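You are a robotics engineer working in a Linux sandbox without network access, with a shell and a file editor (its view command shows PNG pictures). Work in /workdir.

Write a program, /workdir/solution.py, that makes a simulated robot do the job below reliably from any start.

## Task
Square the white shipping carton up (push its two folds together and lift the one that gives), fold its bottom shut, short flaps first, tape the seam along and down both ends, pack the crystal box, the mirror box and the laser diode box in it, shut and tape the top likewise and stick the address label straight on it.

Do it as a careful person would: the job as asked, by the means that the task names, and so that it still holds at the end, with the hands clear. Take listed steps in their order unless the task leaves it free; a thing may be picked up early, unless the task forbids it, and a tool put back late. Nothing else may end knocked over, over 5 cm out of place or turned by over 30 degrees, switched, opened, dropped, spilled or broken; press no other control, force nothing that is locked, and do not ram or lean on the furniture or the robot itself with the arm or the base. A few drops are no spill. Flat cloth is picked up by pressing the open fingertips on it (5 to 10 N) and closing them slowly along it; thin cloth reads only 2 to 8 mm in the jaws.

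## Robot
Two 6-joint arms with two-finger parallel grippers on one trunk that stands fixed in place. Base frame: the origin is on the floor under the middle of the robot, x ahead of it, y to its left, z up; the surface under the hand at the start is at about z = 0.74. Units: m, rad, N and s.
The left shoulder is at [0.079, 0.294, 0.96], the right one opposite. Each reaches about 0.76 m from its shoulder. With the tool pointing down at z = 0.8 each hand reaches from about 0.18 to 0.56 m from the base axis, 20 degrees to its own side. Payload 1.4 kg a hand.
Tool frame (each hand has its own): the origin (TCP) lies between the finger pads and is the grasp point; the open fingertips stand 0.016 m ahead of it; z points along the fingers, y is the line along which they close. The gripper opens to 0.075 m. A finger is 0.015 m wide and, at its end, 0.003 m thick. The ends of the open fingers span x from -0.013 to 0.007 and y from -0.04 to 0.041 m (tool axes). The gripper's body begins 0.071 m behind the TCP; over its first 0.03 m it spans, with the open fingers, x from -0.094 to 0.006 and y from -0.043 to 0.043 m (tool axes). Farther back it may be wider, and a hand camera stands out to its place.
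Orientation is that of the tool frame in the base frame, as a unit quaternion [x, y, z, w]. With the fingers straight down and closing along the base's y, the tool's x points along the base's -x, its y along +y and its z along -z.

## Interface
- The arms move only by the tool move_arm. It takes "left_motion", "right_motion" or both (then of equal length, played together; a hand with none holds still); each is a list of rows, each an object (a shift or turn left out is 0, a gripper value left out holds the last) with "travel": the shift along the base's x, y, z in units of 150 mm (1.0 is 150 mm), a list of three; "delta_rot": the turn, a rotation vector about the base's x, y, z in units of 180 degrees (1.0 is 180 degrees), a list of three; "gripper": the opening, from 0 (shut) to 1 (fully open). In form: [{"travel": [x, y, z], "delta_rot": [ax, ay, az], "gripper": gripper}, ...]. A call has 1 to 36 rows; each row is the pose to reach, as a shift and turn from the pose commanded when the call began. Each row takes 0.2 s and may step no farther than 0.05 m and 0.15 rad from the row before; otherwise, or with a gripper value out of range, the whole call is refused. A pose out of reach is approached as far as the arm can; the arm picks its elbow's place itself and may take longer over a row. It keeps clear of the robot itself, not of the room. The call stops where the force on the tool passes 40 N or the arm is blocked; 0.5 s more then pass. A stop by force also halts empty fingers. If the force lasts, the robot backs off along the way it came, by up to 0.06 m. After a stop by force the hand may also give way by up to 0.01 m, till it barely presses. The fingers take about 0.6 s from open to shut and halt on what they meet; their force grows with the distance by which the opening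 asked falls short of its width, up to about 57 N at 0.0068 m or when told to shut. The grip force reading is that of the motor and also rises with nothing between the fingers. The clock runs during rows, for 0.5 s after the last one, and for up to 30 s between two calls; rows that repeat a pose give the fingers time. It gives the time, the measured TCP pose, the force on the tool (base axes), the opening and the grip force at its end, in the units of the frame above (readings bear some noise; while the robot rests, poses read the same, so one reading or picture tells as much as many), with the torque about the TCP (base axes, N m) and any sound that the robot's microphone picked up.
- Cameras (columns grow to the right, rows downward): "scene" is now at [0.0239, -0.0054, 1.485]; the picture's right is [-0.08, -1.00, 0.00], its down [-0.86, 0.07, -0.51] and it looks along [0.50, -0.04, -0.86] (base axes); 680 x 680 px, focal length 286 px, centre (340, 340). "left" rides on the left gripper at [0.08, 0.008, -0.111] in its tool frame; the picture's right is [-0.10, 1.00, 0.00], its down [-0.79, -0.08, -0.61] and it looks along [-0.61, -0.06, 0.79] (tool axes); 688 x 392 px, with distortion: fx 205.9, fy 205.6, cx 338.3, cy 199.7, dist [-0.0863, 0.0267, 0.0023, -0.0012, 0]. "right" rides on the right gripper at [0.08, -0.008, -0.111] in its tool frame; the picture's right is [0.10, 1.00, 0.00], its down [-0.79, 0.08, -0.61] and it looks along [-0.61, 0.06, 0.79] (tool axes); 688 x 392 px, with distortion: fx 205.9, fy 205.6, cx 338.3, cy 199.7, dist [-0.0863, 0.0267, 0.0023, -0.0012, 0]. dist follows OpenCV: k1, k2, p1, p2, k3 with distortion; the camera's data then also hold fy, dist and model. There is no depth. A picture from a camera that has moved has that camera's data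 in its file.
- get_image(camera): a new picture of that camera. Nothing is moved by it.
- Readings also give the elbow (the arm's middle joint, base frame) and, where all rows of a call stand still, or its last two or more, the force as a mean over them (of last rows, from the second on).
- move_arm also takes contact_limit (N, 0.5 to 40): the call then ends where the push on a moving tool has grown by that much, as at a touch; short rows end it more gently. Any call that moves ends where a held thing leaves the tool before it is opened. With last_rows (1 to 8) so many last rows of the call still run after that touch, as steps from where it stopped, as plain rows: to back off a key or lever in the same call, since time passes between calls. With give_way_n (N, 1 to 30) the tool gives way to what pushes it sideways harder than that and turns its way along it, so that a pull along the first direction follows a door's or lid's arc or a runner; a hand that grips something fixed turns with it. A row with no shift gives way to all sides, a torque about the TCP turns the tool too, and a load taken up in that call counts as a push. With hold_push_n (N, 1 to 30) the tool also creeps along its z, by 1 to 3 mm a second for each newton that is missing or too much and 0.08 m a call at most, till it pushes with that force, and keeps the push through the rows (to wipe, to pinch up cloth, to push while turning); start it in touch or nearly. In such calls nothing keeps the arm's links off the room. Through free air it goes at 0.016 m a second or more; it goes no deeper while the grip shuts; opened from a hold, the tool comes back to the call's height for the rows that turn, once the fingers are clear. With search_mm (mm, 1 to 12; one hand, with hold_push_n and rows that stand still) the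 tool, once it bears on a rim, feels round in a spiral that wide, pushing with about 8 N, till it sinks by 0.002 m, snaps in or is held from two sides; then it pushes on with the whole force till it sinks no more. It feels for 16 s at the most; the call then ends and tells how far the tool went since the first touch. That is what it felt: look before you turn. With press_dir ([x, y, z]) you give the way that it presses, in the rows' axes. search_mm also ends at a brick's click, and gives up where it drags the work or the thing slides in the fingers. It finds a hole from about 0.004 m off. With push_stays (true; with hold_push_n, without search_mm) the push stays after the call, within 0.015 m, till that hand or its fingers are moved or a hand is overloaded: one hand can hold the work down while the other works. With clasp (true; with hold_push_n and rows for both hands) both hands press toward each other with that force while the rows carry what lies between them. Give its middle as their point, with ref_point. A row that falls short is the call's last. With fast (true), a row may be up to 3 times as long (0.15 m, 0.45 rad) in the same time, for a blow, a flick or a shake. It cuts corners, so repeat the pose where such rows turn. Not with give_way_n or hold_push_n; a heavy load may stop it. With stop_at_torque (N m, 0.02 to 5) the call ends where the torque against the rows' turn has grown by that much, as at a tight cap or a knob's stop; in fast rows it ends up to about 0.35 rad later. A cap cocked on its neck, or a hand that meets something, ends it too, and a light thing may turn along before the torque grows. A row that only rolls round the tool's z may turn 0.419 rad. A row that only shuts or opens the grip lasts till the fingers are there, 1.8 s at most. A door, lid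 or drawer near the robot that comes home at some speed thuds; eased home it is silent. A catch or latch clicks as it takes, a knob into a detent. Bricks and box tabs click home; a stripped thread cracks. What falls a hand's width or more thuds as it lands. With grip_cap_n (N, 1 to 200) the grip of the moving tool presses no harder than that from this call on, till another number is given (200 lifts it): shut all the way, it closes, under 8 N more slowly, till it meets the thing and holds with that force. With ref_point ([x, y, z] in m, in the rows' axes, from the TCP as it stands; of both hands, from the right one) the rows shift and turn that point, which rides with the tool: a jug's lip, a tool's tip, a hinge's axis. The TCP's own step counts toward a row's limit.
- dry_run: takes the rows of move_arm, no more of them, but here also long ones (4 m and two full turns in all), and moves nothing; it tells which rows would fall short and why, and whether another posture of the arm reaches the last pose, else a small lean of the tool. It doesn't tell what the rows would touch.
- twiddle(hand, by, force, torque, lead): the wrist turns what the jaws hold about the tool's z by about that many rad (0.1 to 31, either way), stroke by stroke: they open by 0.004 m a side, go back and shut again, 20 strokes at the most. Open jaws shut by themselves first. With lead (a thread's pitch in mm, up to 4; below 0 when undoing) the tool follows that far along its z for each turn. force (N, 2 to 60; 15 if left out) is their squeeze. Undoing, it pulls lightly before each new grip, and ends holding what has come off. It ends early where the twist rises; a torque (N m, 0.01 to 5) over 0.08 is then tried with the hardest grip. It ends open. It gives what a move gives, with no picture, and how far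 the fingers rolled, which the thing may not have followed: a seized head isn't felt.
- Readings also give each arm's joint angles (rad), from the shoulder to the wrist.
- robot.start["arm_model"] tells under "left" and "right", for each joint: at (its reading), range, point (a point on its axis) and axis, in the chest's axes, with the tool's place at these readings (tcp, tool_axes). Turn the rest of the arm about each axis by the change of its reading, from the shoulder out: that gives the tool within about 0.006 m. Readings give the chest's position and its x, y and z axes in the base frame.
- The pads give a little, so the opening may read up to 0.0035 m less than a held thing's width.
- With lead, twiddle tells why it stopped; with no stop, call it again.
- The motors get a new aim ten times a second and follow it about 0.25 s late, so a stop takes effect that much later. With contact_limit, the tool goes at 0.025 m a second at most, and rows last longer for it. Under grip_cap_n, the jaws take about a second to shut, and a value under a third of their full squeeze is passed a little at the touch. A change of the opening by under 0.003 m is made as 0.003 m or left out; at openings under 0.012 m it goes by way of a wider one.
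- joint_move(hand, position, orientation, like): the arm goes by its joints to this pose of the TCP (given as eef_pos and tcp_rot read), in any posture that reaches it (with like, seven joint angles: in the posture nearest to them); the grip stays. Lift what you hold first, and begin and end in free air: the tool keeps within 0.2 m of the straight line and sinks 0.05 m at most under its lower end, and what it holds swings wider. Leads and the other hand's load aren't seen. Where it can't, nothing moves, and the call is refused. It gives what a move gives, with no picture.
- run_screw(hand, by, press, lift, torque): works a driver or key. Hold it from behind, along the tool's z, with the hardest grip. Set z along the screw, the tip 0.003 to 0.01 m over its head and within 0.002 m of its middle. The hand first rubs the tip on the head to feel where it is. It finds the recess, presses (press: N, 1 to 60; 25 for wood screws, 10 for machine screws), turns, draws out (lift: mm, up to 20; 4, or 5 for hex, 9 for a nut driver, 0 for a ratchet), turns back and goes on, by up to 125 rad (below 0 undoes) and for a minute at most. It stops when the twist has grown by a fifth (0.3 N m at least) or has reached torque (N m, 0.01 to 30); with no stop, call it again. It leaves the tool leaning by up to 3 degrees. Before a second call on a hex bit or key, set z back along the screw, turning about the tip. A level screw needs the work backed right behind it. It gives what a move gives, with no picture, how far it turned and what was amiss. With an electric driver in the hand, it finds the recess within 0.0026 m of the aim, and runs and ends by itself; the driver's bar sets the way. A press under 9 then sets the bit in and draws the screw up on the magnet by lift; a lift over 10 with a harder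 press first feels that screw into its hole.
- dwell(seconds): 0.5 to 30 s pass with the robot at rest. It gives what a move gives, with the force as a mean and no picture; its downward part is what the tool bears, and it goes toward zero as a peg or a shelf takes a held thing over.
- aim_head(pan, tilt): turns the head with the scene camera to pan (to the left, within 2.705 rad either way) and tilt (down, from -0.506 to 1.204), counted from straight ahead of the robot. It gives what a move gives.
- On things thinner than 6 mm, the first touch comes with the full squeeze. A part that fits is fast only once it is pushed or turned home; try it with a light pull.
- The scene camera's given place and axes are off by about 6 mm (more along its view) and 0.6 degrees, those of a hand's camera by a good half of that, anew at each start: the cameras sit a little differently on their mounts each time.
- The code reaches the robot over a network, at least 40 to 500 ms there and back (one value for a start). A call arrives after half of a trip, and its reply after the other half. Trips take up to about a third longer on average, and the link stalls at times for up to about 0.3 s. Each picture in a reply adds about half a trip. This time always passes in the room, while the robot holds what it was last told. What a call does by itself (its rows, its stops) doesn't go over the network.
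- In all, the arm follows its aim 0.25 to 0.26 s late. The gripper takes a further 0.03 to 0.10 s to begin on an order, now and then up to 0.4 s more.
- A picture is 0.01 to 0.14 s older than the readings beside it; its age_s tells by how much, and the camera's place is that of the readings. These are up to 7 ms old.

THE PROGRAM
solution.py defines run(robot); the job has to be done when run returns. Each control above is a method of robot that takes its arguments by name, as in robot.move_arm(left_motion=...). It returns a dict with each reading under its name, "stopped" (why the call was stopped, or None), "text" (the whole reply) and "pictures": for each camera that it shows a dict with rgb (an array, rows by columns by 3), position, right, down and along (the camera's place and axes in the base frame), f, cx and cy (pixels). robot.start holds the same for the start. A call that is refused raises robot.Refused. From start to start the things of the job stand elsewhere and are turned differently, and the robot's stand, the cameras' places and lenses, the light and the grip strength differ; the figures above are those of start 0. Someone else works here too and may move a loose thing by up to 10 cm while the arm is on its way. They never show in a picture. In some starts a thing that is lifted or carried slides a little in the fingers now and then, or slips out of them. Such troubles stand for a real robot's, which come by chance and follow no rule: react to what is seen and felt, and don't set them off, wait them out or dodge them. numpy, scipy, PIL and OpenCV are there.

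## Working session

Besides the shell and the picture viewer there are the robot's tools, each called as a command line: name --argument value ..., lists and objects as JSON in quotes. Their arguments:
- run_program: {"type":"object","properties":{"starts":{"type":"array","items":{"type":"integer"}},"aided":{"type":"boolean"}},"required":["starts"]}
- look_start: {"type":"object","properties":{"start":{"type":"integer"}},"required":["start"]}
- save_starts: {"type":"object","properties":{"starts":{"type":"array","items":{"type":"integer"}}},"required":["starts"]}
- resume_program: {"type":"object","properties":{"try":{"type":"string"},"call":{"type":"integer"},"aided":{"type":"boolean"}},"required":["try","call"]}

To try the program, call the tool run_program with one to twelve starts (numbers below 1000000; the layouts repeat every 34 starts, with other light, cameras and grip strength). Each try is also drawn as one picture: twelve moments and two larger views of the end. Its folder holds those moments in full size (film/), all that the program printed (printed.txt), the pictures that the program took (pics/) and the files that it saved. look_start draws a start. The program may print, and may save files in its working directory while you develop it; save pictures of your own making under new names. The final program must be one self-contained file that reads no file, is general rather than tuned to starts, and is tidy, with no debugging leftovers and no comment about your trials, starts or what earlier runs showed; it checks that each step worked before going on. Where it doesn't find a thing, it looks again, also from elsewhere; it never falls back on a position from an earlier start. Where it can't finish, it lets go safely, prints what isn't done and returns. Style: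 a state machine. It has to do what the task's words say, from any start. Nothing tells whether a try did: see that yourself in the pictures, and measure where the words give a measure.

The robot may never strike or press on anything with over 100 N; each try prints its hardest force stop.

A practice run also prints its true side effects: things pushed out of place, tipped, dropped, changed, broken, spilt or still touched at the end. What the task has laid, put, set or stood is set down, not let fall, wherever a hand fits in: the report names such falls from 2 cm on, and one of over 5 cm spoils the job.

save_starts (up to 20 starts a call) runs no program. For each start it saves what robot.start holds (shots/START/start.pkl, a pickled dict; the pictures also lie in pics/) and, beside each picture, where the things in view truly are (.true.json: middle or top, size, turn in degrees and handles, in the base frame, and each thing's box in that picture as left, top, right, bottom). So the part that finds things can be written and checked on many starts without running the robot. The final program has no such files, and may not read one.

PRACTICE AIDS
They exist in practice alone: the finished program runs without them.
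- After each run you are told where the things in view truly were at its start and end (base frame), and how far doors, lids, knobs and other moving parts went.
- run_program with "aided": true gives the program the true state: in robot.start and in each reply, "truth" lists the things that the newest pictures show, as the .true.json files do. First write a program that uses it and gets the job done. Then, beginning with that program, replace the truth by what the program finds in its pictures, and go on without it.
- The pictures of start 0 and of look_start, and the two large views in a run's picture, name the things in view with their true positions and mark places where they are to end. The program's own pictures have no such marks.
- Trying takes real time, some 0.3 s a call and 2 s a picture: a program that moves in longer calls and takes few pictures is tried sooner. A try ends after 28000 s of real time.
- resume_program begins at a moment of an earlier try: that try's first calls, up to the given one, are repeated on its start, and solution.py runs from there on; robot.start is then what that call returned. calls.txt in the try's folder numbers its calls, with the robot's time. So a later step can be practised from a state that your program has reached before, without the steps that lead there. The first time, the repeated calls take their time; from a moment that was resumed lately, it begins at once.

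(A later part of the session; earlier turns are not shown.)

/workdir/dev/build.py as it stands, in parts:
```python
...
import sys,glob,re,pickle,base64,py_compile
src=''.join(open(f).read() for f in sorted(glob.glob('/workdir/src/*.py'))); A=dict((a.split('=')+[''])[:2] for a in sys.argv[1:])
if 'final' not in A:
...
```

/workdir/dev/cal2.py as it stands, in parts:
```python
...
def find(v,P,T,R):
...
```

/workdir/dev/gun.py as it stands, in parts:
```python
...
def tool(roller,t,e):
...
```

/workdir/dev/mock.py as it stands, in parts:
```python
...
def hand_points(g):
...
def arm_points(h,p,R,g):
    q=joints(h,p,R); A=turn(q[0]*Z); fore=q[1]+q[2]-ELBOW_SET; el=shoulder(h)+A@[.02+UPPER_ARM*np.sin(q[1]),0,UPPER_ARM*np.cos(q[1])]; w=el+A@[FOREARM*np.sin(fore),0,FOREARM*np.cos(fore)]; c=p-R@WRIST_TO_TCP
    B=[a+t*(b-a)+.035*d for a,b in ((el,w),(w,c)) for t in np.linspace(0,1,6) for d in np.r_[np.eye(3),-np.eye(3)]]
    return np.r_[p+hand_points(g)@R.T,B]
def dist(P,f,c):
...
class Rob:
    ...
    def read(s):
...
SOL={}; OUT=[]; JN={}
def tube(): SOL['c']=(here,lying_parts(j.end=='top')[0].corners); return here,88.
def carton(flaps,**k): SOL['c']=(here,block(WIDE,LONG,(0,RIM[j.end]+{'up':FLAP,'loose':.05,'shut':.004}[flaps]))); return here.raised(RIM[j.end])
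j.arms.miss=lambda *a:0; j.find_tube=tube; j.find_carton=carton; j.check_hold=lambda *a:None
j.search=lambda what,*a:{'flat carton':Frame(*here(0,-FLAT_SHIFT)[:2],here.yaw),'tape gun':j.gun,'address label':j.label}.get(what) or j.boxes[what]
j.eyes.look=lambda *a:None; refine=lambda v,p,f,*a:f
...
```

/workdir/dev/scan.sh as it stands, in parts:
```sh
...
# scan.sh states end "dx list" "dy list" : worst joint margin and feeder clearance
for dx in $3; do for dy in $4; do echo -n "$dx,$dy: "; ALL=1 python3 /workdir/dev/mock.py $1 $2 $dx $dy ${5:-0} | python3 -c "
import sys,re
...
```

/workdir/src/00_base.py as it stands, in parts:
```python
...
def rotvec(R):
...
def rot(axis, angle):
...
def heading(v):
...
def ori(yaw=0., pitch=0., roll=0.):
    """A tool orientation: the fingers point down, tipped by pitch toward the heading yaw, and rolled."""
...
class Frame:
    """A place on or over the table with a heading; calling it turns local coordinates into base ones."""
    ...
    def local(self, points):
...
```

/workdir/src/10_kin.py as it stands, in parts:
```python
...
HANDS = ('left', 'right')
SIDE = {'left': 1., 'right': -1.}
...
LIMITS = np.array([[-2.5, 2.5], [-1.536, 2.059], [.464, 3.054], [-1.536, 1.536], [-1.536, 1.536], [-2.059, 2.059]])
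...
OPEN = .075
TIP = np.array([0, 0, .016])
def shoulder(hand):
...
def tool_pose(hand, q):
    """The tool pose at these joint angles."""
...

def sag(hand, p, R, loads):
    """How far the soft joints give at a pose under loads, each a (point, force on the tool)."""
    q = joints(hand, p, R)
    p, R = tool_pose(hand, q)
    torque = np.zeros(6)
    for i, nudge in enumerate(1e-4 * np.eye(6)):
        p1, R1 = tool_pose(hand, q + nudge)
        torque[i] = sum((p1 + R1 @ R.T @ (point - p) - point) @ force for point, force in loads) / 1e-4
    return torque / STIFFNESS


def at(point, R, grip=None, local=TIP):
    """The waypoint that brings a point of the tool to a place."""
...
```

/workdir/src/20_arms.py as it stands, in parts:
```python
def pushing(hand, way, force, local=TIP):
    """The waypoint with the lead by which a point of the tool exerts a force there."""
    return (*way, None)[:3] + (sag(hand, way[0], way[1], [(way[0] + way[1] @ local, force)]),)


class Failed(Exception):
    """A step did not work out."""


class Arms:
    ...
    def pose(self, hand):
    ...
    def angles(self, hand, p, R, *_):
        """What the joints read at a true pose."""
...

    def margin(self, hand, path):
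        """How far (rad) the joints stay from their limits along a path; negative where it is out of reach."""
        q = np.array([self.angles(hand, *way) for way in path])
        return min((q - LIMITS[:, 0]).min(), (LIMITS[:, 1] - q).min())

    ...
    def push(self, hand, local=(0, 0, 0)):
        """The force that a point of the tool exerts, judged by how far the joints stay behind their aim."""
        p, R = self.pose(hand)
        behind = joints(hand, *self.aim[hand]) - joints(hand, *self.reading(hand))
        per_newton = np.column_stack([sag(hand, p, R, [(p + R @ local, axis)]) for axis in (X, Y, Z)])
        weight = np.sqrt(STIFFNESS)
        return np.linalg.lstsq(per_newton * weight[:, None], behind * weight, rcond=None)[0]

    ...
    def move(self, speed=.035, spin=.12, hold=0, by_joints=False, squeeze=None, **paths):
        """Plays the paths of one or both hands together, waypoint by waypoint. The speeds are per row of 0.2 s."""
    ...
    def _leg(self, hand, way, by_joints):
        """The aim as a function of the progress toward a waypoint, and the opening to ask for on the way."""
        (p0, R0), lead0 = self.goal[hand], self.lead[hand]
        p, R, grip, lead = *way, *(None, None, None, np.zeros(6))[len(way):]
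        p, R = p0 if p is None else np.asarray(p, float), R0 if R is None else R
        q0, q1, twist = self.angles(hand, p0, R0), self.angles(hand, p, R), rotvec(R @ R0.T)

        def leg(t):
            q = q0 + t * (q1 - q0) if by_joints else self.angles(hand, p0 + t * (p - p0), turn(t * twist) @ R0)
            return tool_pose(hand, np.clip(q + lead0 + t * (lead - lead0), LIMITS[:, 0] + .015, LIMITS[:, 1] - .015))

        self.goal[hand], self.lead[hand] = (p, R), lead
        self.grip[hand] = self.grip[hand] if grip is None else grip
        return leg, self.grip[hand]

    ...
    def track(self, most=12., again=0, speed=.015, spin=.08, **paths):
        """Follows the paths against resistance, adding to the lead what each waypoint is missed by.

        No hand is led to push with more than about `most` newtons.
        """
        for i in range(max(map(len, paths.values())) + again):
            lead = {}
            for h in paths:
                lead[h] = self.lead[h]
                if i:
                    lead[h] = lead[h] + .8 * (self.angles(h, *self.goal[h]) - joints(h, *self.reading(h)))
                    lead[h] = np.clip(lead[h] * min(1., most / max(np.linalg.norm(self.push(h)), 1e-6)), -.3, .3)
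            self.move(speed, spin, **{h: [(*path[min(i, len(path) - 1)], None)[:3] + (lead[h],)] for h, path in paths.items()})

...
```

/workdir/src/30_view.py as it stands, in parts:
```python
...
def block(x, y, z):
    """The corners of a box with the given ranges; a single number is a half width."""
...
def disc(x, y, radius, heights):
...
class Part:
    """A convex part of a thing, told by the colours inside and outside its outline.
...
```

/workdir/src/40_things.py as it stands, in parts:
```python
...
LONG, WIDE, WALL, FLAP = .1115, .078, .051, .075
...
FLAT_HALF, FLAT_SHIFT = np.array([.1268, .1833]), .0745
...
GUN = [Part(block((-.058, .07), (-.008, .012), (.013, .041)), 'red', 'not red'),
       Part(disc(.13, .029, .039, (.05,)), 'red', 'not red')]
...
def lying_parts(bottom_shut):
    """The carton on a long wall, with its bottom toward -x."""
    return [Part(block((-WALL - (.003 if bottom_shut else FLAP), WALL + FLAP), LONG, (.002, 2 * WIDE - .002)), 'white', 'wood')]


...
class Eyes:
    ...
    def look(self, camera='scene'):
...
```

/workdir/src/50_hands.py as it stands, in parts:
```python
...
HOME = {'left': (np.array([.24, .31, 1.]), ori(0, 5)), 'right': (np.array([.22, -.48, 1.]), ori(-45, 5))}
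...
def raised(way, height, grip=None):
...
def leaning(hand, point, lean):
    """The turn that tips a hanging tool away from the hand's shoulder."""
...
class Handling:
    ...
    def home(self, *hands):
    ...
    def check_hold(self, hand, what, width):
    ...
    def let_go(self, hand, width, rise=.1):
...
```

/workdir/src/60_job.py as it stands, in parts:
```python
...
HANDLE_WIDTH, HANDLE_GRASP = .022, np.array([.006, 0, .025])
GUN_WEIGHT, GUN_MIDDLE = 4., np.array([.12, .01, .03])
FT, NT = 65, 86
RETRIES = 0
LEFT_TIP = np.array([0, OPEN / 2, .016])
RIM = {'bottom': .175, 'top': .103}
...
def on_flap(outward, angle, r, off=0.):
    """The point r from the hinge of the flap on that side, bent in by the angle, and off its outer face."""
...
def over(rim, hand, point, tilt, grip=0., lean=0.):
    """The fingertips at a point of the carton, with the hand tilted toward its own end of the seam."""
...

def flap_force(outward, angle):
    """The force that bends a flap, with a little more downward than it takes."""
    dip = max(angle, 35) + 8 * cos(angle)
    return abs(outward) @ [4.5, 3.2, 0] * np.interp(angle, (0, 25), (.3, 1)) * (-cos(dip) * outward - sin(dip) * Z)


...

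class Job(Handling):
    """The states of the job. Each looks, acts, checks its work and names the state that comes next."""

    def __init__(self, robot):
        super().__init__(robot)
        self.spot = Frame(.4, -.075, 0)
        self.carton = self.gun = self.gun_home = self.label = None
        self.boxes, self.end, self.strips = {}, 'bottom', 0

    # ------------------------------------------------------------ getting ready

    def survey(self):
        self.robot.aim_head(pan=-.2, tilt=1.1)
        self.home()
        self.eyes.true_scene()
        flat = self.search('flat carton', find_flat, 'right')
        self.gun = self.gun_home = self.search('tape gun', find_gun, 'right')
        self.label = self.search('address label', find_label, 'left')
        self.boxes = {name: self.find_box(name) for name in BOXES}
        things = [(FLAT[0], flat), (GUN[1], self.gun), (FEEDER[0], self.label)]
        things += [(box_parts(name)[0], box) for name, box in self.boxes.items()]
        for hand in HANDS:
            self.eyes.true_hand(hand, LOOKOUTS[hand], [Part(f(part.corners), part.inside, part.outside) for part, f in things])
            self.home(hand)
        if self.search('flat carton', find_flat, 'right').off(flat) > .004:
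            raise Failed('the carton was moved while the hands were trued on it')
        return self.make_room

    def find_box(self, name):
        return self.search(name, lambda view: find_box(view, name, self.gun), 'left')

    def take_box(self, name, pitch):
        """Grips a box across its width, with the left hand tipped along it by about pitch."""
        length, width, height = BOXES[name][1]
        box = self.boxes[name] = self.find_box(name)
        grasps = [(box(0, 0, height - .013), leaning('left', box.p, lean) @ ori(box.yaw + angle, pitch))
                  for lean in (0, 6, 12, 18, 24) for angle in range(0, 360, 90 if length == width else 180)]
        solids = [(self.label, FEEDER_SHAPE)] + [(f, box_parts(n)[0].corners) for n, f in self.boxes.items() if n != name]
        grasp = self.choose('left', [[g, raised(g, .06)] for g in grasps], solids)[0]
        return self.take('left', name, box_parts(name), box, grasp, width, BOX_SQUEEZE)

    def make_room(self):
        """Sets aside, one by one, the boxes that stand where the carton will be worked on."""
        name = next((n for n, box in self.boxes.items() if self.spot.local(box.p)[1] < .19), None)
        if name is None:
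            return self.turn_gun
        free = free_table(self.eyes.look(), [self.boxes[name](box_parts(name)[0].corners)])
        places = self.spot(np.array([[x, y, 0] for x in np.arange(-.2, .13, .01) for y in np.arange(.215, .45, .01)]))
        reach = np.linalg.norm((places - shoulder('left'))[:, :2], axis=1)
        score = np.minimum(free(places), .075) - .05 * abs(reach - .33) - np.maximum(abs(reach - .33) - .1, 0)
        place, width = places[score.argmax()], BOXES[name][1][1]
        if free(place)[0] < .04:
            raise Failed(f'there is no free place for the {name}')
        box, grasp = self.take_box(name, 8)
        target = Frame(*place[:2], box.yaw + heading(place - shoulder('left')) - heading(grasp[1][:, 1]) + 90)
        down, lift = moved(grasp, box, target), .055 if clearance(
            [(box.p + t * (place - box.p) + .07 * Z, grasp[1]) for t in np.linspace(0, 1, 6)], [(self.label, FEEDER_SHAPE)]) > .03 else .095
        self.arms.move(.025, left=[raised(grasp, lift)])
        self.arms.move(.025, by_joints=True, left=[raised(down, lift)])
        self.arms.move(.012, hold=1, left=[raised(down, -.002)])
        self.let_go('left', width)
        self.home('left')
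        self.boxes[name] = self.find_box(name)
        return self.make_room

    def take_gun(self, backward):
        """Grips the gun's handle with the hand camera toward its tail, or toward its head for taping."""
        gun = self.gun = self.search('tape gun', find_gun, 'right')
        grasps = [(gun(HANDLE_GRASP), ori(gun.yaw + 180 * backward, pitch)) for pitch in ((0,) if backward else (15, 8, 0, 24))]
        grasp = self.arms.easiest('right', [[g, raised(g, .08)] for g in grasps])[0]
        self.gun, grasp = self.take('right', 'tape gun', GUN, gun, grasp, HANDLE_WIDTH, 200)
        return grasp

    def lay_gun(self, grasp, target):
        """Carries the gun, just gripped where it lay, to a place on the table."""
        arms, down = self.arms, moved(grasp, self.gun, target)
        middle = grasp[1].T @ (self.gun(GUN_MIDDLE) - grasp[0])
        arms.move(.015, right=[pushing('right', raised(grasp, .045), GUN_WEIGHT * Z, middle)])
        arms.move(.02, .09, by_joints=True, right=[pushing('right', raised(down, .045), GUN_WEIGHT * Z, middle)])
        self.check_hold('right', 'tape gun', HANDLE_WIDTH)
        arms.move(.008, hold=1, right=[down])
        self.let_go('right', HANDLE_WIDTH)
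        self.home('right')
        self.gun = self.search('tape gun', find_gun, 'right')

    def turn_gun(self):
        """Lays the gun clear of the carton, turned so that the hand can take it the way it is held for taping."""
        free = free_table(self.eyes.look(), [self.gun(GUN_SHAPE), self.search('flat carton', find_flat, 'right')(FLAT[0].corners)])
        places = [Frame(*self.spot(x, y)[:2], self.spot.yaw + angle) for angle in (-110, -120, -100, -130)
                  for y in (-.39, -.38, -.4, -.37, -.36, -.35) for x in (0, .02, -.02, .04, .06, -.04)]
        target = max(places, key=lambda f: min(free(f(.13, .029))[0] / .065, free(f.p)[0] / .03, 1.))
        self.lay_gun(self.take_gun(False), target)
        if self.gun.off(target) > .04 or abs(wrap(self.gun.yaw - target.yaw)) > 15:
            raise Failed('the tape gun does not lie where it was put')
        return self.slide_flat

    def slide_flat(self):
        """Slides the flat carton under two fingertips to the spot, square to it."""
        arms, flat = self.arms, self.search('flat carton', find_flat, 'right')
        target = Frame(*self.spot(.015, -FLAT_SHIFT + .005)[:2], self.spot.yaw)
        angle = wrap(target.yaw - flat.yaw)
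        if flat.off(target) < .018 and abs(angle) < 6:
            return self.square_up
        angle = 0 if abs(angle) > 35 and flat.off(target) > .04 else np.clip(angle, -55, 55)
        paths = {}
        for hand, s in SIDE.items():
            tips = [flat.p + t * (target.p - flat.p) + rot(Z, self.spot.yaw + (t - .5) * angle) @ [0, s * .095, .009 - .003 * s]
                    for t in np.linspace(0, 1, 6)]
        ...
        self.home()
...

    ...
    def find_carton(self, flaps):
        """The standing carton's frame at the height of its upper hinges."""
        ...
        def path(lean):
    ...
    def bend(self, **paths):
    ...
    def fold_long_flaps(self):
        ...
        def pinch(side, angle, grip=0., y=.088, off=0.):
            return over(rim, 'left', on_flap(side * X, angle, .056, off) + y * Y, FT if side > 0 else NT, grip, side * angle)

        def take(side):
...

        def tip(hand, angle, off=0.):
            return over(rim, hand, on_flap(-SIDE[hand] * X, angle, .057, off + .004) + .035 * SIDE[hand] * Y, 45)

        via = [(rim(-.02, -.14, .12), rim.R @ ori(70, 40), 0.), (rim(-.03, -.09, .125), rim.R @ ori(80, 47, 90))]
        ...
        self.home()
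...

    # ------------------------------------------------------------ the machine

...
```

View /workdir/pics/a.png

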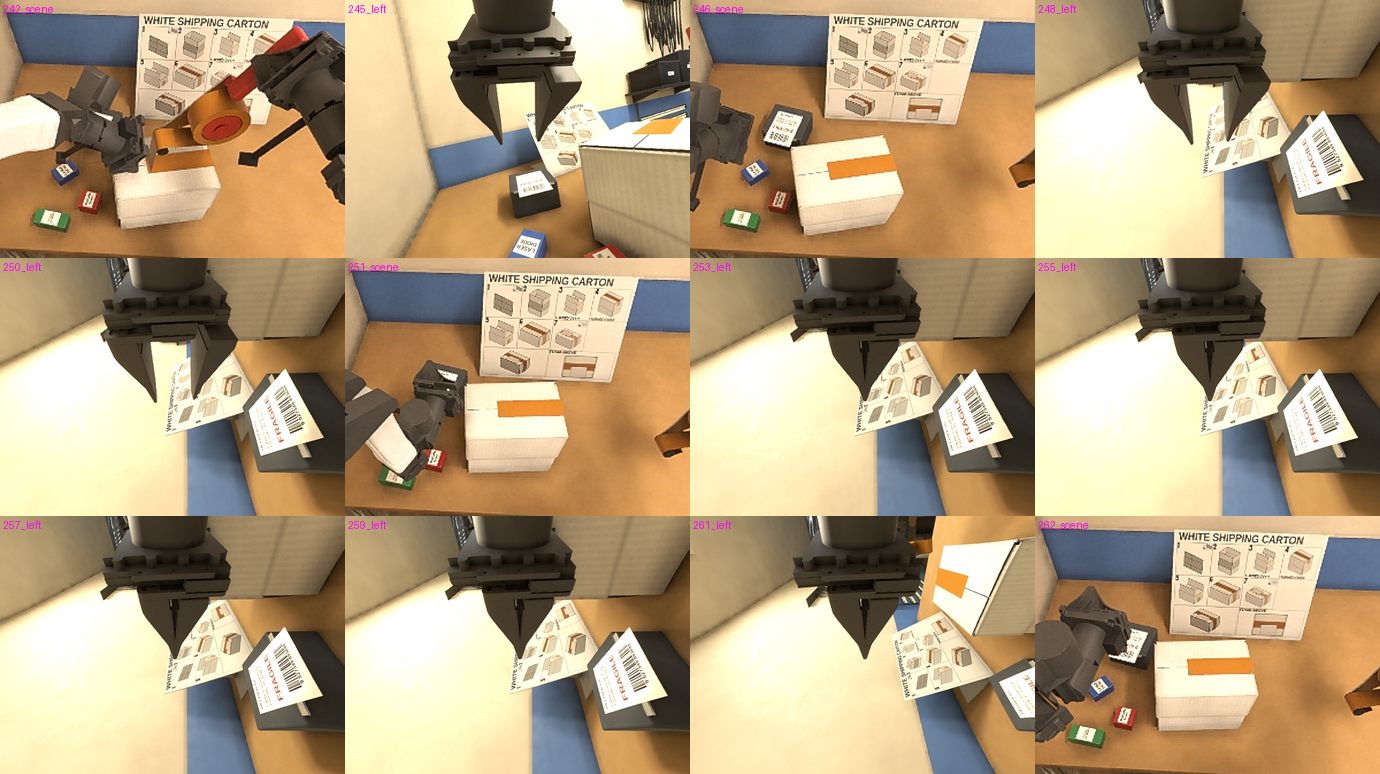

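```bash
cd /workdir; python3 - <<'E'
import re
def sub(f,a,b,n=1):
    s=open(f).read(); assert a in s,(f,a); open(f,'w').write(s.replace(a,b) if n==0 else s.replace(a,b,n))
f='src/10_kin.py'
sub(f,'''    """The waypoint with the lead by which a point of the tool exerts a force there."""
    return (*way, None)[:3] + (sag(hand, way[0], way[1], [(way[0] + way[1] @ local, force)]),)''',
'''    """The waypoint with the added lead by which a point of the tool exerts a force there."""
    p, R, grip, lead = *way, *(None, None, None, 0.)[len(way):]
    return p, R, grip, lead + sag(hand, p, R, p + R @ local, force)''')
sub(f,'''def sag(hand, p, R, loads):
    """How far the soft joints give at a pose under loads, each a (point, force on the tool)."""''','''def sag(hand, p, R, point, force):
    """How far the soft joints give at a pose under a force on a point of the tool."""''')
sub(f,"sum((p1 + R1 @ R.T @ (point - p) - point) @ force for point, force in loads) / 1e-4","(p1 + R1 @ R.T @ (point - p) - point) @ force / 1e-4")
f='src/20_arms.py'
sub(f,"sag(hand, p, R, [(p + R @ local, axis)])","sag(hand, p, R, p + R @ local, axis)")
sub(f,'''    def margin(self''','''    def nearest(self, hand, p, R):
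        """The joint angles for a pose. Where it is out of reach, the orientation gives way before the fingertips' place."""
        q, low, high = self.angles(hand, p, R), LIMITS[:, 0] + .03, LIMITS[:, 1] - .03

        def misses(q):
            place, axes = tool_pose(hand, q + self.error[hand][:6])
            return np.append(place + self.error[hand][6:] + axes @ TIP - p - R @ TIP, .04 * rotvec(axes @ R.T))

        inside = np.clip(q, low, high)
        return q if (q == inside).all() else least_squares(misses, inside, bounds=(low - .001, high + .001), max_nfev=12).x

    def margin(self''')
sub(f,"q0, q1, twist = self.angles(hand, p0, R0), self.angles(hand, p, R), rotvec","q0, q1, twist = self.nearest(hand, p0, R0), self.nearest(hand, p, R), rotvec")
sub(f,"if by_joints else self.angles(hand, p0","if by_joints else self.nearest(hand, p0")
sub(f,".8 * (self.angles(h, *self.goal[h])",".8 * (self.nearest(h, *self.goal[h])")
f='src/40_things.py'
sub(f,'''    """The carton on a long wall, with its bottom toward -x."""
    return [Part(block((-WALL - (.003 if bottom_shut else FLAP), WALL + FLAP), LONG''','''    """The carton on a long wall; once its bottom is shut, that end is toward +x."""
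    return [Part(block((-WALL - FLAP, WALL + (.003 if bottom_shut else FLAP)), LONG''')
f='src/60_job.py'
sub(f,"Frame(.4, -.075, 0)","Frame(.41, -.105, 0)")
sub(f,"self.spot.local(box.p)[1] < .19","self.spot.local(box.p)[1] < .22")
sub(f,"for x in np.arange(-.2, .13, .01) for y in np.arange(.215, .45, .01)","for x in np.arange(-.21, .12, .01) for y in np.arange(.245, .48, .01)")
sub(f,"for y in (-.39, -.38, -.4, -.37, -.36, -.35) for x in (0, .02, -.02, .04, .06, -.04)","for y in (-.36, -.35, -.37, -.34, -.33, -.32) for x in (-.01, .01, -.03, .03, .05, -.05)")
sub(f,"self.spot(.015, -FLAT_SHIFT + .005)","self.spot(.005, .035 - FLAT_SHIFT)")
sub(f,"FT, NT = 65, 86\n","")
sub(f,"FT if side > 0 else NT","65 if side > 0 else 86")
sub(f,'''        def tip(hand, angle, off=0.):
            return over(rim, hand, on_flap(-SIDE[hand] * X, angle, .057, off + .004) + .035 * SIDE[hand] * Y, 45)
''','''        def tip(hand, angle, off=0.):
            return on_long_flap(rim, hand, angle, .035 * SIDE[hand], off)
''')
sub(f,'''def flap_force(''','''def on_long_flap(rim, hand, angle, y, off=0., tilt=45):
    """The shut fingertips on a long flap: the left on the near one, the right on the far one."""
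    return over(rim, hand, on_flap(-SIDE[hand] * X, angle, .057, off + .004) + y * Y, tilt)


def flap_force(''')
sub(f,'''

class Job(Handling):''','''

def peg(rim, hand, outward, off=0., depth=.028):
    """The shut fingers hanging beside a wall, near the corner where they turn the carton to the left."""
    along = np.cross(Z, outward)
    point = rim((outward + along) * [WIDE, LONG, 0] - .022 * along - depth * Z)
    lean = np.interp(np.linalg.norm((point - shoulder(hand))[:2]), (.4, .56), (4, 34))
    R = leaning(hand, point, lean) @ ori(rim.yaw + heading(outward) - 90 * SIDE[hand])
    fingers = (SHUT_FINGERS - TIP) @ R.T @ rim.R
    return at(point + rim.R @ outward * (off - (fingers[fingers[:, 2] < abs(depth)] @ outward).min()), R, 0.)


class Job(Handling):''')
sub(f,"LEFT_TIP = ","""ROLLER, ROLLER_RADIUS = np.array([.2345, -.0325, .029]), .0125
SHUT_FINGERS = np.array([[x, side * np.interp(-z, (-.016, .02, .055), (.003, .0095, .027)), z] for side in (1, -1)
                         for z in np.arange(.016, -.04, -.004) for x in (.006, .9 * z - .024)])
HOLD_Y = .075
LEFT_TIP = """)
sub(f,'''        self.home()
        self.find_carton('shut')
        return None
''','''        self.home()
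        return self.tape

    # ------------------------------------------------------------ taping

    def hold_down(self, rim, z=.004, grip=.04, lean=0., force=(0, 0, -9)):
        """The left fingertips on both sides of the seam."""
        return pushing('left', over(rim, 'left', (0, HOLD_Y, z), 45, grip, lean), rim.R @ force)

    def shut_flaps(self, rim):
        """Presses both long flaps down; then the left hand spreads its fingers over the seam and holds them alone."""
        arms = self.arms

        def tip(hand, angle, off=0.):
            return on_long_flap(rim, hand, angle, *((HOLD_Y, off, 45) if hand == 'left' else (HOLD_Y - .04, off, 35)))

        arms.move(by_joints=True, **{h: [raised(tip(h, 25, .015), .06, 0.)] for h in HANDS})
        arms.move(.02, **{h: [tip(h, 25, .015)] for h in HANDS})
        self.bend(**{h: [pushing(h, tip(h, a), rim.R @ flap_force(-s * X, a) * share)
                         for a, share in ((35, .2), (50, .5), (65, .8), (80, 1), (90, 1.4))] for h, s in SIDE.items()})
        arms.move(.01, hold=2, left=[self.hold_down(rim, .007, lean=10, force=(0, 0, -6)), self.hold_down(rim)])
        arms.shift(.02, right=[rim.R @ [0, -.01, .03], rim.R @ [0, -.14, .08]])
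        self.home('right')

    def roller(self, rim, point, lean, force=(0, 0, 0)):
        """The waypoint that has the gun's roller at a point of the carton, its handle leaning back along the seam."""
        p, R = self.held
        R_tool = rim.R @ rot(X, lean) @ np.column_stack([-Z, -Y, -X]) @ R.T
        way = at(rim(point), R_tool, None, p + R @ ROLLER)
        return pushing('right', self.bearing_gun(way), rim.R @ force, p + R @ ROLLER)

    def bearing_gun(self, way):
        return pushing('right', way, GUN_WEIGHT * Z, self.held[0] + self.held[1] @ GUN_MIDDLE)

    def tape(self):
        """Lays a strip up the right end wall and along the seam past its middle."""
        arms, rim = self.arms, self.find_carton('shut' if self.strips else 'loose')
        if self.strips:
            arms.move(by_joints=True, left=[self.hold_down(rim, .06, force=(0, 0, 0))])
            arms.move(.012, left=[self.hold_down(rim, .01, force=(0, 0, 0)), self.hold_down(rim)])
        else:
            self.shut_flaps(rim)
        place = self.take_gun(True)
        rim = self.find_carton('shut')
        via = [self.bearing_gun(way) for way in (raised(place, .03), raised(place, .15), (self.spot(.05, -.345, .29), ori(self.spot.yaw + 40, 40)))]
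        arms.move(.015, right=via[:1])
        arms.move(.025, .09, right=via[1:] + [self.roller(rim, (0, -.19, -.03), 18)])
        self.eyes.look(), self.eyes.look('right')
        wall, top, shift = -LONG - ROLLER_RADIUS, .004 + ROLLER_RADIUS, np.zeros(3)
        for y, z, lean, push, down in ((wall - .015, -.06, 18, 0, 0), (wall - .005, -.06, 18, 0, 0), (wall, -.06, 18, 6, 0), (wall, -.045, 18, 6, 0), (wall, -.03, 18, 6, 0),
                                       (wall, -.015, 18, 6, 0), (wall, -.005, 18, 5, 0), (wall, -.005, 18, 0, 0), (wall, top + .005, 15, 0, 0), (-.103, top + .005, 10, 0, 0),
                                       (-.103, top, 10, 0, 6), *((y, top, 5, 0, 6) for y in (-.08, -.05, -.02, .01, .035)), (.035, top + .03, 5, 0, 0), (0, .14, 15, 0, 0)):
            arms.move(.006, .04, right=[self.roller(rim, shift + (0, y, z), lean, (0, push, -down))], left=[self.hold_down(rim, force=(0, -.5 * push, -9))])
            miss = rim.local(arms.point('right', self.held[0] + self.held[1] @ ROLLER)) - (0, y, z)
            shift[0] = np.clip(shift[0] - .6 * miss[0], -.02, .02)
            log('    roll', y, z, push, down, np.round(miss * 1e3), np.round(shift * 1e3), arms.heard)
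        self.eyes.look()
        arms.move(.025, .09, right=[self.roller(rim, (0, -.19, .06), 18)] + via[:0:-1])
        arms.move(.015, right=via[:1])
        arms.move(.008, hold=1, right=[place])
        self.let_go('right', HANDLE_WIDTH)
        arms.shift(.02, left=[.03 * Z, rim.R @ [0, .08, .08]])
        arms.move(by_joints=True, right=[(rim(-.01, -.2, .03), rim.R @ ori(75, 30), OPEN)], left=[HOME['left']])
        self.eyes.look('right')
        self.home()
        self.strips += 1
        return self.turn_carton if self.strips == 1 else self.tip_over

    def turn_carton(self):
        """Turns the carton end for end, in two strokes, with a hand at each of two opposite corners."""
        arms, rim = self.arms, self.find_carton('shut')
        done = rim.yaw - self.spot.yaw
        if done > 172:
            self.carton = Frame(*rim.p[:2], rim.yaw - 180)
            return self.tape
        outward, end = (X, 110) if done < 70 else (-Y, 180)
        stages = [Frame(*(rim.p + t * (self.spot.p - rim.p))[:2], rim.yaw + t * (end - done), rim.p[2]) for t in np.linspace(0, 1, 12)]
        arms.move(by_joints=True, **{h: [raised(peg(rim, h, s * outward, .016), .08, 0.)] for h, s in SIDE.items()})
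        arms.move(.02, **{h: [peg(rim, h, s * outward, .016)] for h, s in SIDE.items()})
        arms.move(.012, .08, hold=1, **{h: [peg(stage, h, s * outward, -.002) for stage in stages] for h, s in SIDE.items()})
        arms.move(.015, **{h: [peg(stages[-1], h, s * outward, .014), raised(peg(stages[-1], h, s * outward, .014), .08)] for h, s in SIDE.items()})
        self.home()
        self.carton = Frame(*stages[-1].pose)
        return self.turn_carton

    def tip_over(self):
        self.find_carton('shut')
        return None
''')
sub(f,'''        self.gun, grasp = self.take('right', 'tape gun', GUN, gun, grasp, HANDLE_WIDTH, 200)
''','''        self.gun, grasp = self.take('right', 'tape gun', GUN, gun, grasp, HANDLE_WIDTH, 200)
        p, R = self.arms.pose('right')
        self.held = R.T @ (self.gun.p - p), R.T @ self.gun.R
''')
sub(f,'''        middle = grasp[1].T @ (self.gun(GUN_MIDDLE) - grasp[0])
        arms.move(.015, right=[pushing('right', raised(grasp, .045), GUN_WEIGHT * Z, middle)])
        arms.move(.02, .09, by_joints=True, right=[pushing('right', raised(down, .045), GUN_WEIGHT * Z, middle)])''','''        arms.move(.015, right=[self.bearing_gun(raised(grasp, .045))])
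        arms.move(.02, .09, by_joints=True, right=[self.bearing_gun(raised(down, .045))])''')
sub(f,"self.carton = self.gun = self.gun_home = self.label = None","self.carton = self.gun = self.gun_home = self.held = self.label = None")
f='dev/mock.py'
sub(f,"    return np.r_[p+hand_points(g)@R.T,B]","""    if h=='right' and g==0 and HELD[0]: B=np.r_[B,p+(j.held[0]+GP@j.held[1].T)@R.T]
    return np.r_[p+hand_points(g)@R.T,B]
HELD=[0]; GP=np.r_[disc(.13,.029,.0525,(.005,.053)),disc(.2345,-.0325,.0125,(.005,.053)),block((-.058,.07),.011,(.013,.041))]
log=lambda *a:None
_tg,_lg=Job.take_gun,Job.let_go
def tg(s,*a): HELD[0]=0; o=_tg(s,*a); HELD[0]=1; return o
def lg(s,*a): HELD[0]=0; _lg(s,*a)
Job.take_gun,Job.let_go=tg,lg""")
sub(f,"def carton(flaps,**k): SOL","def carton(flaps,**k):\n    global here\n    here=j.carton; SOL")
E
python3 dev/mock.py tape,turn_carton,turn_carton; echo; python3 dev/mock.py tape,turn_carton,turn_carton top
```

```text
Traceback (most recent call last):
  File "<stdin>", line 5, in <module>
  File "<stdin>", line 3, in sub
AssertionError: ('src/10_kin.py', '    """The waypoint with the lead by which a point of the tool exerts a force there."""\n    return (*way, None)[:3] + (sag(hand, way[0], way[1], [(way[0] + way[1] @ local, force)]),)')
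Traceback (most recent call last):
  File "/workdir/dev/mock.py", line 66, in <module>
    for st in A[1].split(','): getattr(j,st)()
                               ~~~~~~~^^^^^^
AttributeError: 'Job' object has no attribute 'tape'. Did you mean: 'take'?
Traceback (most recent call last):
  File "/workdir/dev/mock.py", line 66, in <module>
    for st in A[1].split(','): getattr(j,st)()
                               ~~~~~~~^^^^^^
AttributeError: 'Job' object has no attribute 'tape'. Did you mean: 'take'?
```

```bash
cd /workdir; grep -n "def pushing\|def sag\|^def at" src/*.py; ls -t /tmp/bash_jobs.*/ | head -3; d=$(ls -td /tmp/bash_jobs.*/* | sed -n 2p); ls $d
```

```text
src/10_kin.py:48:def sag(hand, p, R, loads):
src/10_kin.py:59:def at(point, R, grip=None, local=TIP):
src/20_arms.py:2:def pushing(hand, way, force, local=TIP):
6cdecf306164
__pycache__
dev
pics
runs
shots
solution.py
src
start0
tab.py
```

```bash
cd /workdir; cat > dev/ed.py <<'E'
import glob
def sub(a,b,files='/workdir/src/*.py',all=False):
    hits=[f for f in sorted(glob.glob(files)) if a in open(f).read()]
    if not hits or (not all and (len(hits)>1 or open(hits[0]).read().count(a)>1)): print('!! SUB',len(hits),a[:90]); return
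    for f in hits:
        s=open(f).read(); open(f,'w').write(s.replace(a,b))
def between(a,b,new):
    """replace from the start of a up to the start of b (b=None: end of file)"""
    hits=[f for f in sorted(glob.glob('/workdir/src/*.py')) if a in open(f).read()]
    if len(hits)!=1: print('!! BETWEEN',len(hits),a[:90]); return
    s=open(hits[0]).read(); i=s.index(a); k=len(s) if b is None else s.find(b,i+1)
    if k<0: print('!! BETWEEN end',b); return
    open(hits[0],'w').write(s[:i]+new+s[k:])
E
python3 - <<'E'
import sys; sys.path.insert(0,'dev')
from ed import *
s=open('src/60_job.py').read()
i=s.index("class Job(Handling):"); k=s.index("    # ------------------------------------------------------------ the machine")
open('src/60_job.py','w').write(s[:i]); open('src/62_setup.py','w').write(s[i:k]); open('src/69_machine.py','w').write(s[k:])
between('def pushing(','class Failed','''def pushing(hand, way, force, local=TIP):
    """The waypoint with the added lead by which a point of the tool exerts a force there."""
    p, R, grip, lead = *way, *(None, None, None, 0.)[len(way):]
    return p, R, grip, lead + sag(hand, p, R, p + R @ local, force)


''')
sub('''def sag(hand, p, R, loads):
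    """How far the soft joints give at a pose under loads, each a (point, force on the tool)."""''','''def sag(hand, p, R, point, force):
    """How far the soft joints give at a pose under a force on a point of the tool."""''')
sub("sum((p1 + R1 @ R.T @ (point - p) - point) @ force for point, force in loads) / 1e-4","(p1 + R1 @ R.T @ (point - p) - point) @ force / 1e-4")
sub("sag(hand, p, R, [(p + R @ local, axis)])","sag(hand, p, R, p + R @ local, axis)")
sub('''    def margin(self''','''    def nearest(self, hand, p, R):
        """The joint angles for a pose. Where it is out of reach, the orientation gives way before the fingertips' place."""
        q, low, high = self.angles(hand, p, R), LIMITS[:, 0] + .03, LIMITS[:, 1] - .03

        def misses(q):
            place, axes = tool_pose(hand, q + self.error[hand][:6])
            return np.append(place + self.error[hand][6:] + axes @ TIP - p - R @ TIP, .04 * rotvec(axes @ R.T))

        inside = np.clip(q, low, high)
        return q if (q == inside).all() else least_squares(misses, inside, bounds=(low - .001, high + .001), max_nfev=12).x

    def margin(self''')
sub("q0, q1, twist = self.angles(hand, p0, R0), self.angles(hand, p, R), rotvec","q0, q1, twist = self.nearest(hand, p0, R0), self.nearest(hand, p, R), rotvec")
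sub("if by_joints else self.angles(hand, p0","if by_joints else self.nearest(hand, p0")
sub(".8 * (self.angles(h, *self.goal[h])",".8 * (self.nearest(h, *self.goal[h])")
sub('''    """The carton on a long wall, with its bottom toward -x."""
    return [Part(block((-WALL - (.003 if bottom_shut else FLAP), WALL + FLAP), LONG''','''    """The carton on a long wall; once its bottom is shut, that end is toward +x."""
    return [Part(block((-WALL - FLAP, WALL + (.003 if bottom_shut else FLAP)), LONG''')
sub("Frame(.4, -.075, 0)","Frame(.41, -.105, 0)")
sub("self.spot.local(box.p)[1] < .19","self.spot.local(box.p)[1] < .22")
sub("for x in np.arange(-.2, .13, .01) for y in np.arange(.215, .45, .01)","for x in np.arange(-.21, .12, .01) for y in np.arange(.245, .48, .01)")
sub("for y in (-.39, -.38, -.4, -.37, -.36, -.35) for x in (0, .02, -.02, .04, .06, -.04)","for y in (-.36, -.35, -.37, -.34, -.33, -.32) for x in (-.01, .01, -.03, .03, .05, -.05)")
sub("self.spot(.015, -FLAT_SHIFT + .005)","self.spot(.005, .035 - FLAT_SHIFT)")
sub("FT, NT = 65, 86\n","")
sub("FT if side > 0 else NT","65 if side > 0 else 86")
sub("            return over(rim, hand, on_flap(-SIDE[hand] * X, angle, .057, off + .004) + .035 * SIDE[hand] * Y, 45)","            return on_long_flap(rim, hand, angle, .035 * SIDE[hand], off)")
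sub('def flap_force(','''def on_long_flap(rim, hand, angle, y, off=0., tilt=45):
    """The shut fingertips on a long flap: the left on the near one, the right on the far one."""
    return over(rim, hand, on_flap(-SIDE[hand] * X, angle, .057, off + .004) + y * Y, tilt)


def flap_force(''')
open('src/60_job.py','a').write('''def peg(rim, hand, outward, off=0., depth=.028):
    """The shut fingers hanging beside a wall, near the corner where they turn the carton to the left."""
    along = np.cross(Z, outward)
    point = rim((outward + along) * [WIDE, LONG, 0] - .022 * along - depth * Z)
    lean = np.interp(np.linalg.norm((point - shoulder(hand))[:2]), (.4, .56), (4, 34))
    R = leaning(hand, point, lean) @ ori(rim.yaw + heading(outward) - 90 * SIDE[hand])
    fingers = (SHUT_FINGERS - TIP) @ R.T @ rim.R
    return at(point + rim.R @ outward * (off - (fingers[fingers[:, 2] < depth] @ outward).min()), R, 0.)


''')
sub("LEFT_TIP = ","""ROLLER, ROLLER_RADIUS = np.array([.2345, -.0325, .029]), .0125
SHUT_FINGERS = np.array([[x, side * np.interp(-z, (-.016, .02, .055), (.003, .0095, .027)), z] for side in (1, -1)
                         for z in np.arange(.016, -.04, -.004) for x in (.006, .9 * z - .024)])
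HOLD_Y = .075
LEFT_TIP = """)
sub('''        self.find_carton('shut')
        return None
''','''        return self.tape
''')
sub('''HANDLE_WIDTH, 200)
''','''HANDLE_WIDTH, 200)
        p, R = self.arms.pose('right')
        self.held = R.T @ (self.gun.p - p), R.T @ self.gun.R
''')
between("        middle = grasp[1].T @","        self.check_hold('right'",'''        arms.move(.015, right=[self.bearing_gun(raised(grasp, .045))])
        arms.move(.02, .09, by_joints=True, right=[self.bearing_gun(raised(down, .045))])
''')
sub("self.gun_home = self.label = None","self.gun_home = self.held = self.label = None")
M='/workdir/dev/mock.py'
sub("    return np.r_[p+hand_points(g)@R.T,B]","""    if h=='right' and g==0 and HELD[0]: B=np.r_[B,p+(j.held[0]+GP@j.held[1].T)@R.T]
    return np.r_[p+hand_points(g)@R.T,B]
HELD=[0]; GP=np.r_[disc(.13,.029,.0525,(.005,.053)),disc(.2345,-.0325,.0125,(.005,.053)),block((-.058,.07),.011,(.013,.041))]
log=lambda *a:None
_tg,_lg=Job.take_gun,Job.let_go
def tg(s,*a): HELD[0]=0; o=_tg(s,*a); HELD[0]=1; return o
def lg(s,*a): HELD[0]=0; _lg(s,*a)
Job.take_gun,Job.let_go=tg,lg""",M)
sub("def carton(flaps,**k): SOL","def carton(flaps,**k):\n    here=j.carton; SOL",M)
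E
cat > src/64_tape.py <<'E'
    # ------------------------------------------------------------ taping

    def hold_down(self, rim, z=.004, grip=.04, lean=0., force=(0, 0, -9)):
        """The left fingertips on both sides of the seam."""
        return pushing('left', over(rim, 'left', (0, HOLD_Y, z), 45, grip, lean), rim.R @ force)

    def shut_flaps(self, rim):
        """Presses both long flaps down; then the left hand spreads its fingers over the seam and holds them alone."""
        arms = self.arms

        def tip(hand, angle, off=0.):
            return on_long_flap(rim, hand, angle, *((HOLD_Y, off, 45) if hand == 'left' else (HOLD_Y - .04, off, 35)))

        arms.move(by_joints=True, **{h: [raised(tip(h, 25, .015), .06, 0.)] for h in HANDS})
        arms.move(.02, **{h: [tip(h, 25, .015)] for h in HANDS})
        self.bend(**{h: [pushing(h, tip(h, a), rim.R @ flap_force(-s * X, a) * share)
                         for a, share in ((35, .2), (50, .5), (65, .8), (80, 1), (90, 1.4))] for h, s in SIDE.items()})
        arms.move(.01, hold=2, left=[self.hold_down(rim, .007, lean=10, force=(0, 0, -6)), self.hold_down(rim)])
        arms.shift(.02, right=[rim.R @ [0, -.01, .03], rim.R @ [0, -.14, .08]])
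        self.home('right')

    def roller(self, rim, point, lean, force=(0, 0, 0)):
        """The waypoint that has the gun's roller at a point of the carton, its handle leaning back along the seam."""
        p, R = self.held
        R_tool = rim.R @ rot(X, lean) @ np.column_stack([-Z, -Y, -X]) @ R.T
        way = at(rim(point), R_tool, None, p + R @ ROLLER)
        return pushing('right', self.bearing_gun(way), rim.R @ force, p + R @ ROLLER)

    def bearing_gun(self, way):
        return pushing('right', way, GUN_WEIGHT * Z, self.held[0] + self.held[1] @ GUN_MIDDLE)

    def tape(self):
        """Lays a strip up the right end wall and along the seam past its middle."""
        arms, rim = self.arms, self.find_carton('shut' if self.strips else 'loose')
        if self.strips:
            arms.move(by_joints=True, left=[self.hold_down(rim, .06, force=(0, 0, 0))])
            arms.move(.012, left=[self.hold_down(rim, .01, force=(0, 0, 0)), self.hold_down(rim)])
        else:
            self.shut_flaps(rim)
        place = self.take_gun(True)
        rim = self.find_carton('shut')
        via = [self.bearing_gun(way) for way in (raised(place, .03), raised(place, .15), (self.spot(.05, -.345, .29), ori(self.spot.yaw + 40, 40)))]
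        arms.move(.015, right=via[:1])
        arms.move(.025, .09, right=via[1:] + [self.roller(rim, (0, -.19, -.03), 18)])
        self.eyes.look(), self.eyes.look('right')
        wall, top, shift = -LONG - ROLLER_RADIUS, .004 + ROLLER_RADIUS, np.zeros(3)
        for y, z, lean, push, down in ((wall - .015, -.06, 18, 0, 0), (wall - .005, -.06, 18, 0, 0), (wall, -.06, 18, 6, 0), (wall, -.045, 18, 6, 0), (wall, -.03, 18, 6, 0),
                                       (wall, -.015, 18, 6, 0), (wall, -.005, 18, 5, 0), (wall, -.005, 18, 0, 0), (wall, top + .005, 15, 0, 0), (-.103, top + .005, 10, 0, 0),
                                       (-.103, top, 10, 0, 6), *((y, top, 5, 0, 6) for y in (-.08, -.05, -.02, .01, .035)), (.035, top + .03, 5, 0, 0), (0, .14, 15, 0, 0)):
            arms.move(.006, .04, right=[self.roller(rim, shift + (0, y, z), lean, (0, push, -down))], left=[self.hold_down(rim, force=(0, -.5 * push, -9))])
            miss = rim.local(arms.point('right', self.held[0] + self.held[1] @ ROLLER)) - (0, y, z)
            shift[0] = np.clip(shift[0] - .6 * miss[0], -.02, .02)
            log('    roll', round(y, 3), round(z, 3), push, down, np.round(miss * 1e3), np.round(shift[0] * 1e3), arms.heard)
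        self.eyes.look()
        arms.move(.025, .09, right=[self.roller(rim, (0, -.19, .06), 18)] + via[:0:-1])
        arms.move(.015, right=via[:1])
        arms.move(.008, hold=1, right=[place])
        self.let_go('right', HANDLE_WIDTH)
        arms.shift(.02, left=[.03 * Z, rim.R @ [0, .08, .08]])
        arms.move(by_joints=True, right=[(rim(-.01, -.2, .03), rim.R @ ori(75, 30), OPEN)], left=[HOME['left']])
        self.eyes.look('right')
        self.home()
        self.strips += 1
        return self.turn_carton if self.strips == 1 else self.tip_over

    def turn_carton(self):
        """Turns the carton end for end, in two strokes, with a hand at each of two opposite corners."""
        arms, rim = self.arms, self.find_carton('shut')
        done = rim.yaw - self.spot.yaw
        if done > 172:
            self.carton = Frame(*rim.p[:2], rim.yaw - 180)
            return self.tape
        outward, end = (X, 110) if done < 70 else (-Y, 180)
        stages = [Frame(*(rim.p + t * (self.spot.p - rim.p))[:2], rim.yaw + t * (end - done), rim.p[2]) for t in np.linspace(0, 1, 12)]
        arms.move(by_joints=True, **{h: [raised(peg(rim, h, s * outward, .016), .08, 0.)] for h, s in SIDE.items()})
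        arms.move(.02, **{h: [peg(rim, h, s * outward, .016)] for h, s in SIDE.items()})
        arms.move(.012, .08, hold=1, **{h: [peg(stage, h, s * outward, -.002) for stage in stages] for h, s in SIDE.items()})
        arms.move(.015, **{h: [peg(stages[-1], h, s * outward, .014), raised(peg(stages[-1], h, s * outward, .014), .08)] for h, s in SIDE.items()})
        self.home()
        self.carton = Frame(*stages[-1].pose)
        return self.turn_carton

    def tip_over(self):
        self.find_carton('shut')
        return None

E
python3 dev/mock.py tape,turn_carton,turn_carton; echo; python3 dev/mock.py tape,turn_carton,turn_carton top
```

```text
margin, carton(min,end), table, feeder
shut_flaps:1143 l[11,61,67,99,99]pi+ r[-5,64,67,99,99]el- 
shut_flaps:1144 l[38,7,7,99,99] r[1,7,7,99,99]pi+ 
bend:1071 l[48,-40,-40,99,99] r[14,-47,-47,99,99] hh6
shut_flaps:1147 l[52,-40,-40,99,99] hh5
shut_flaps:1148 r[4,-32,32,99,99]pi+ 
home:757 r[4,37,99,99,99]pi+ 
take:785 r[28,99,99,9,99] 
take:786 r[28,99,99,9,99] 
tape:1179 l[52,-2,-2,99,99] r[20,0,0,99,99] hh19
tape:1186 r[28,99,99,4,99] 
let_go:796 r[28,99,99,9,99] 
tape:1189 l[10,99,99,99,99]pi+ r[23,64,64,99,99] 
home:757 l[10,99,99,99,99]pi+ r[12,78,99,99,99] 
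turn_carton:1204 l[10,57,57,99,99]el- r[12,51,51,99,99] 
home:757 l[10,56,99,99,99]pi+ r[12,57,99,99,99] 
turn_carton:1204 l[10,55,55,99,99]el- r[12,51,51,99,99] 
turn_carton:1207 l[9,36,76,99,99]pi+ r[5,43,77,99,99]pi+ 
home:757 l[9,99,99,99,99]pi+ r[6,99,99,99,99]pi+ 

margin, carton(min,end), table, feeder
bend:1071 l[52,-40,-40,99,67] r[31,-47,-47,99,99] hh6
shut_flaps:1147 l[52,-40,-40,99,66] hh5
take:785 r[28,99,99,9,99] 
take:786 r[28,99,99,9,99] 
tape:1179 l[52,-2,-2,99,67] r[8,0,0,30,99]el+ hh19
tape:1186 r[28,99,99,4,99] 
let_go:796 r[28,99,99,9,99] 
tape:1189 l[10,99,99,99,99]pi+ r[29,64,64,99,99] 
home:757 l[10,99,99,99,99]pi+ r[12,80,99,99,99] 
home:757 l[10,58,99,99,99]pi+ r[12,60,99,99,99] 
home:757 l[10,95,99,99,99]pi+ r[12,97,99,99,99] 
```

```bash
cd /workdir; python3 - <<'E'
import sys; sys.path.insert(0,'dev')
from ed import *
sub("*((HOLD_Y, off, 45) if hand == 'left' else (HOLD_Y - .04, off, 35)))","HOLD_Y - .065 * (hand == 'right'), off)")
sub("y, off=0., tilt=45):","y, off=0.):"); sub("+ y * Y, tilt)","+ y * Y, 45)")
sub("(0, HOLD_Y, z), 45,","(0, HOLD_Y, z), 48,")
sub("(-.08, -.05, -.02, .01, .035)), (.035, top","(-.08, -.055, -.03, -.005, .02)), (.02, top")
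sub("raised(tip(h, 25, .015), .06, 0.)","raised(tip(h, 25, .015), .04, 0.)")
E
python3 dev/mock.py tape | head -8; python3 dev/build.py keep
```

```text
margin, carton(min,end), table, feeder
shut_flaps:1143 l[11,43,47,99,99]pi+ r[8,43,47,99,99]pi+ 
shut_flaps:1148 r[0,-33,37,99,99]pi+ 
home:757 r[2,50,99,99,99]pi+ 
take:785 r[28,99,99,9,99] 
take:786 r[28,99,99,9,99] 
tape:1172 r[28,99,99,14,99] 
tape:1179 l[49,-2,-2,99,99] r[20,0,0,99,99] hh34
```

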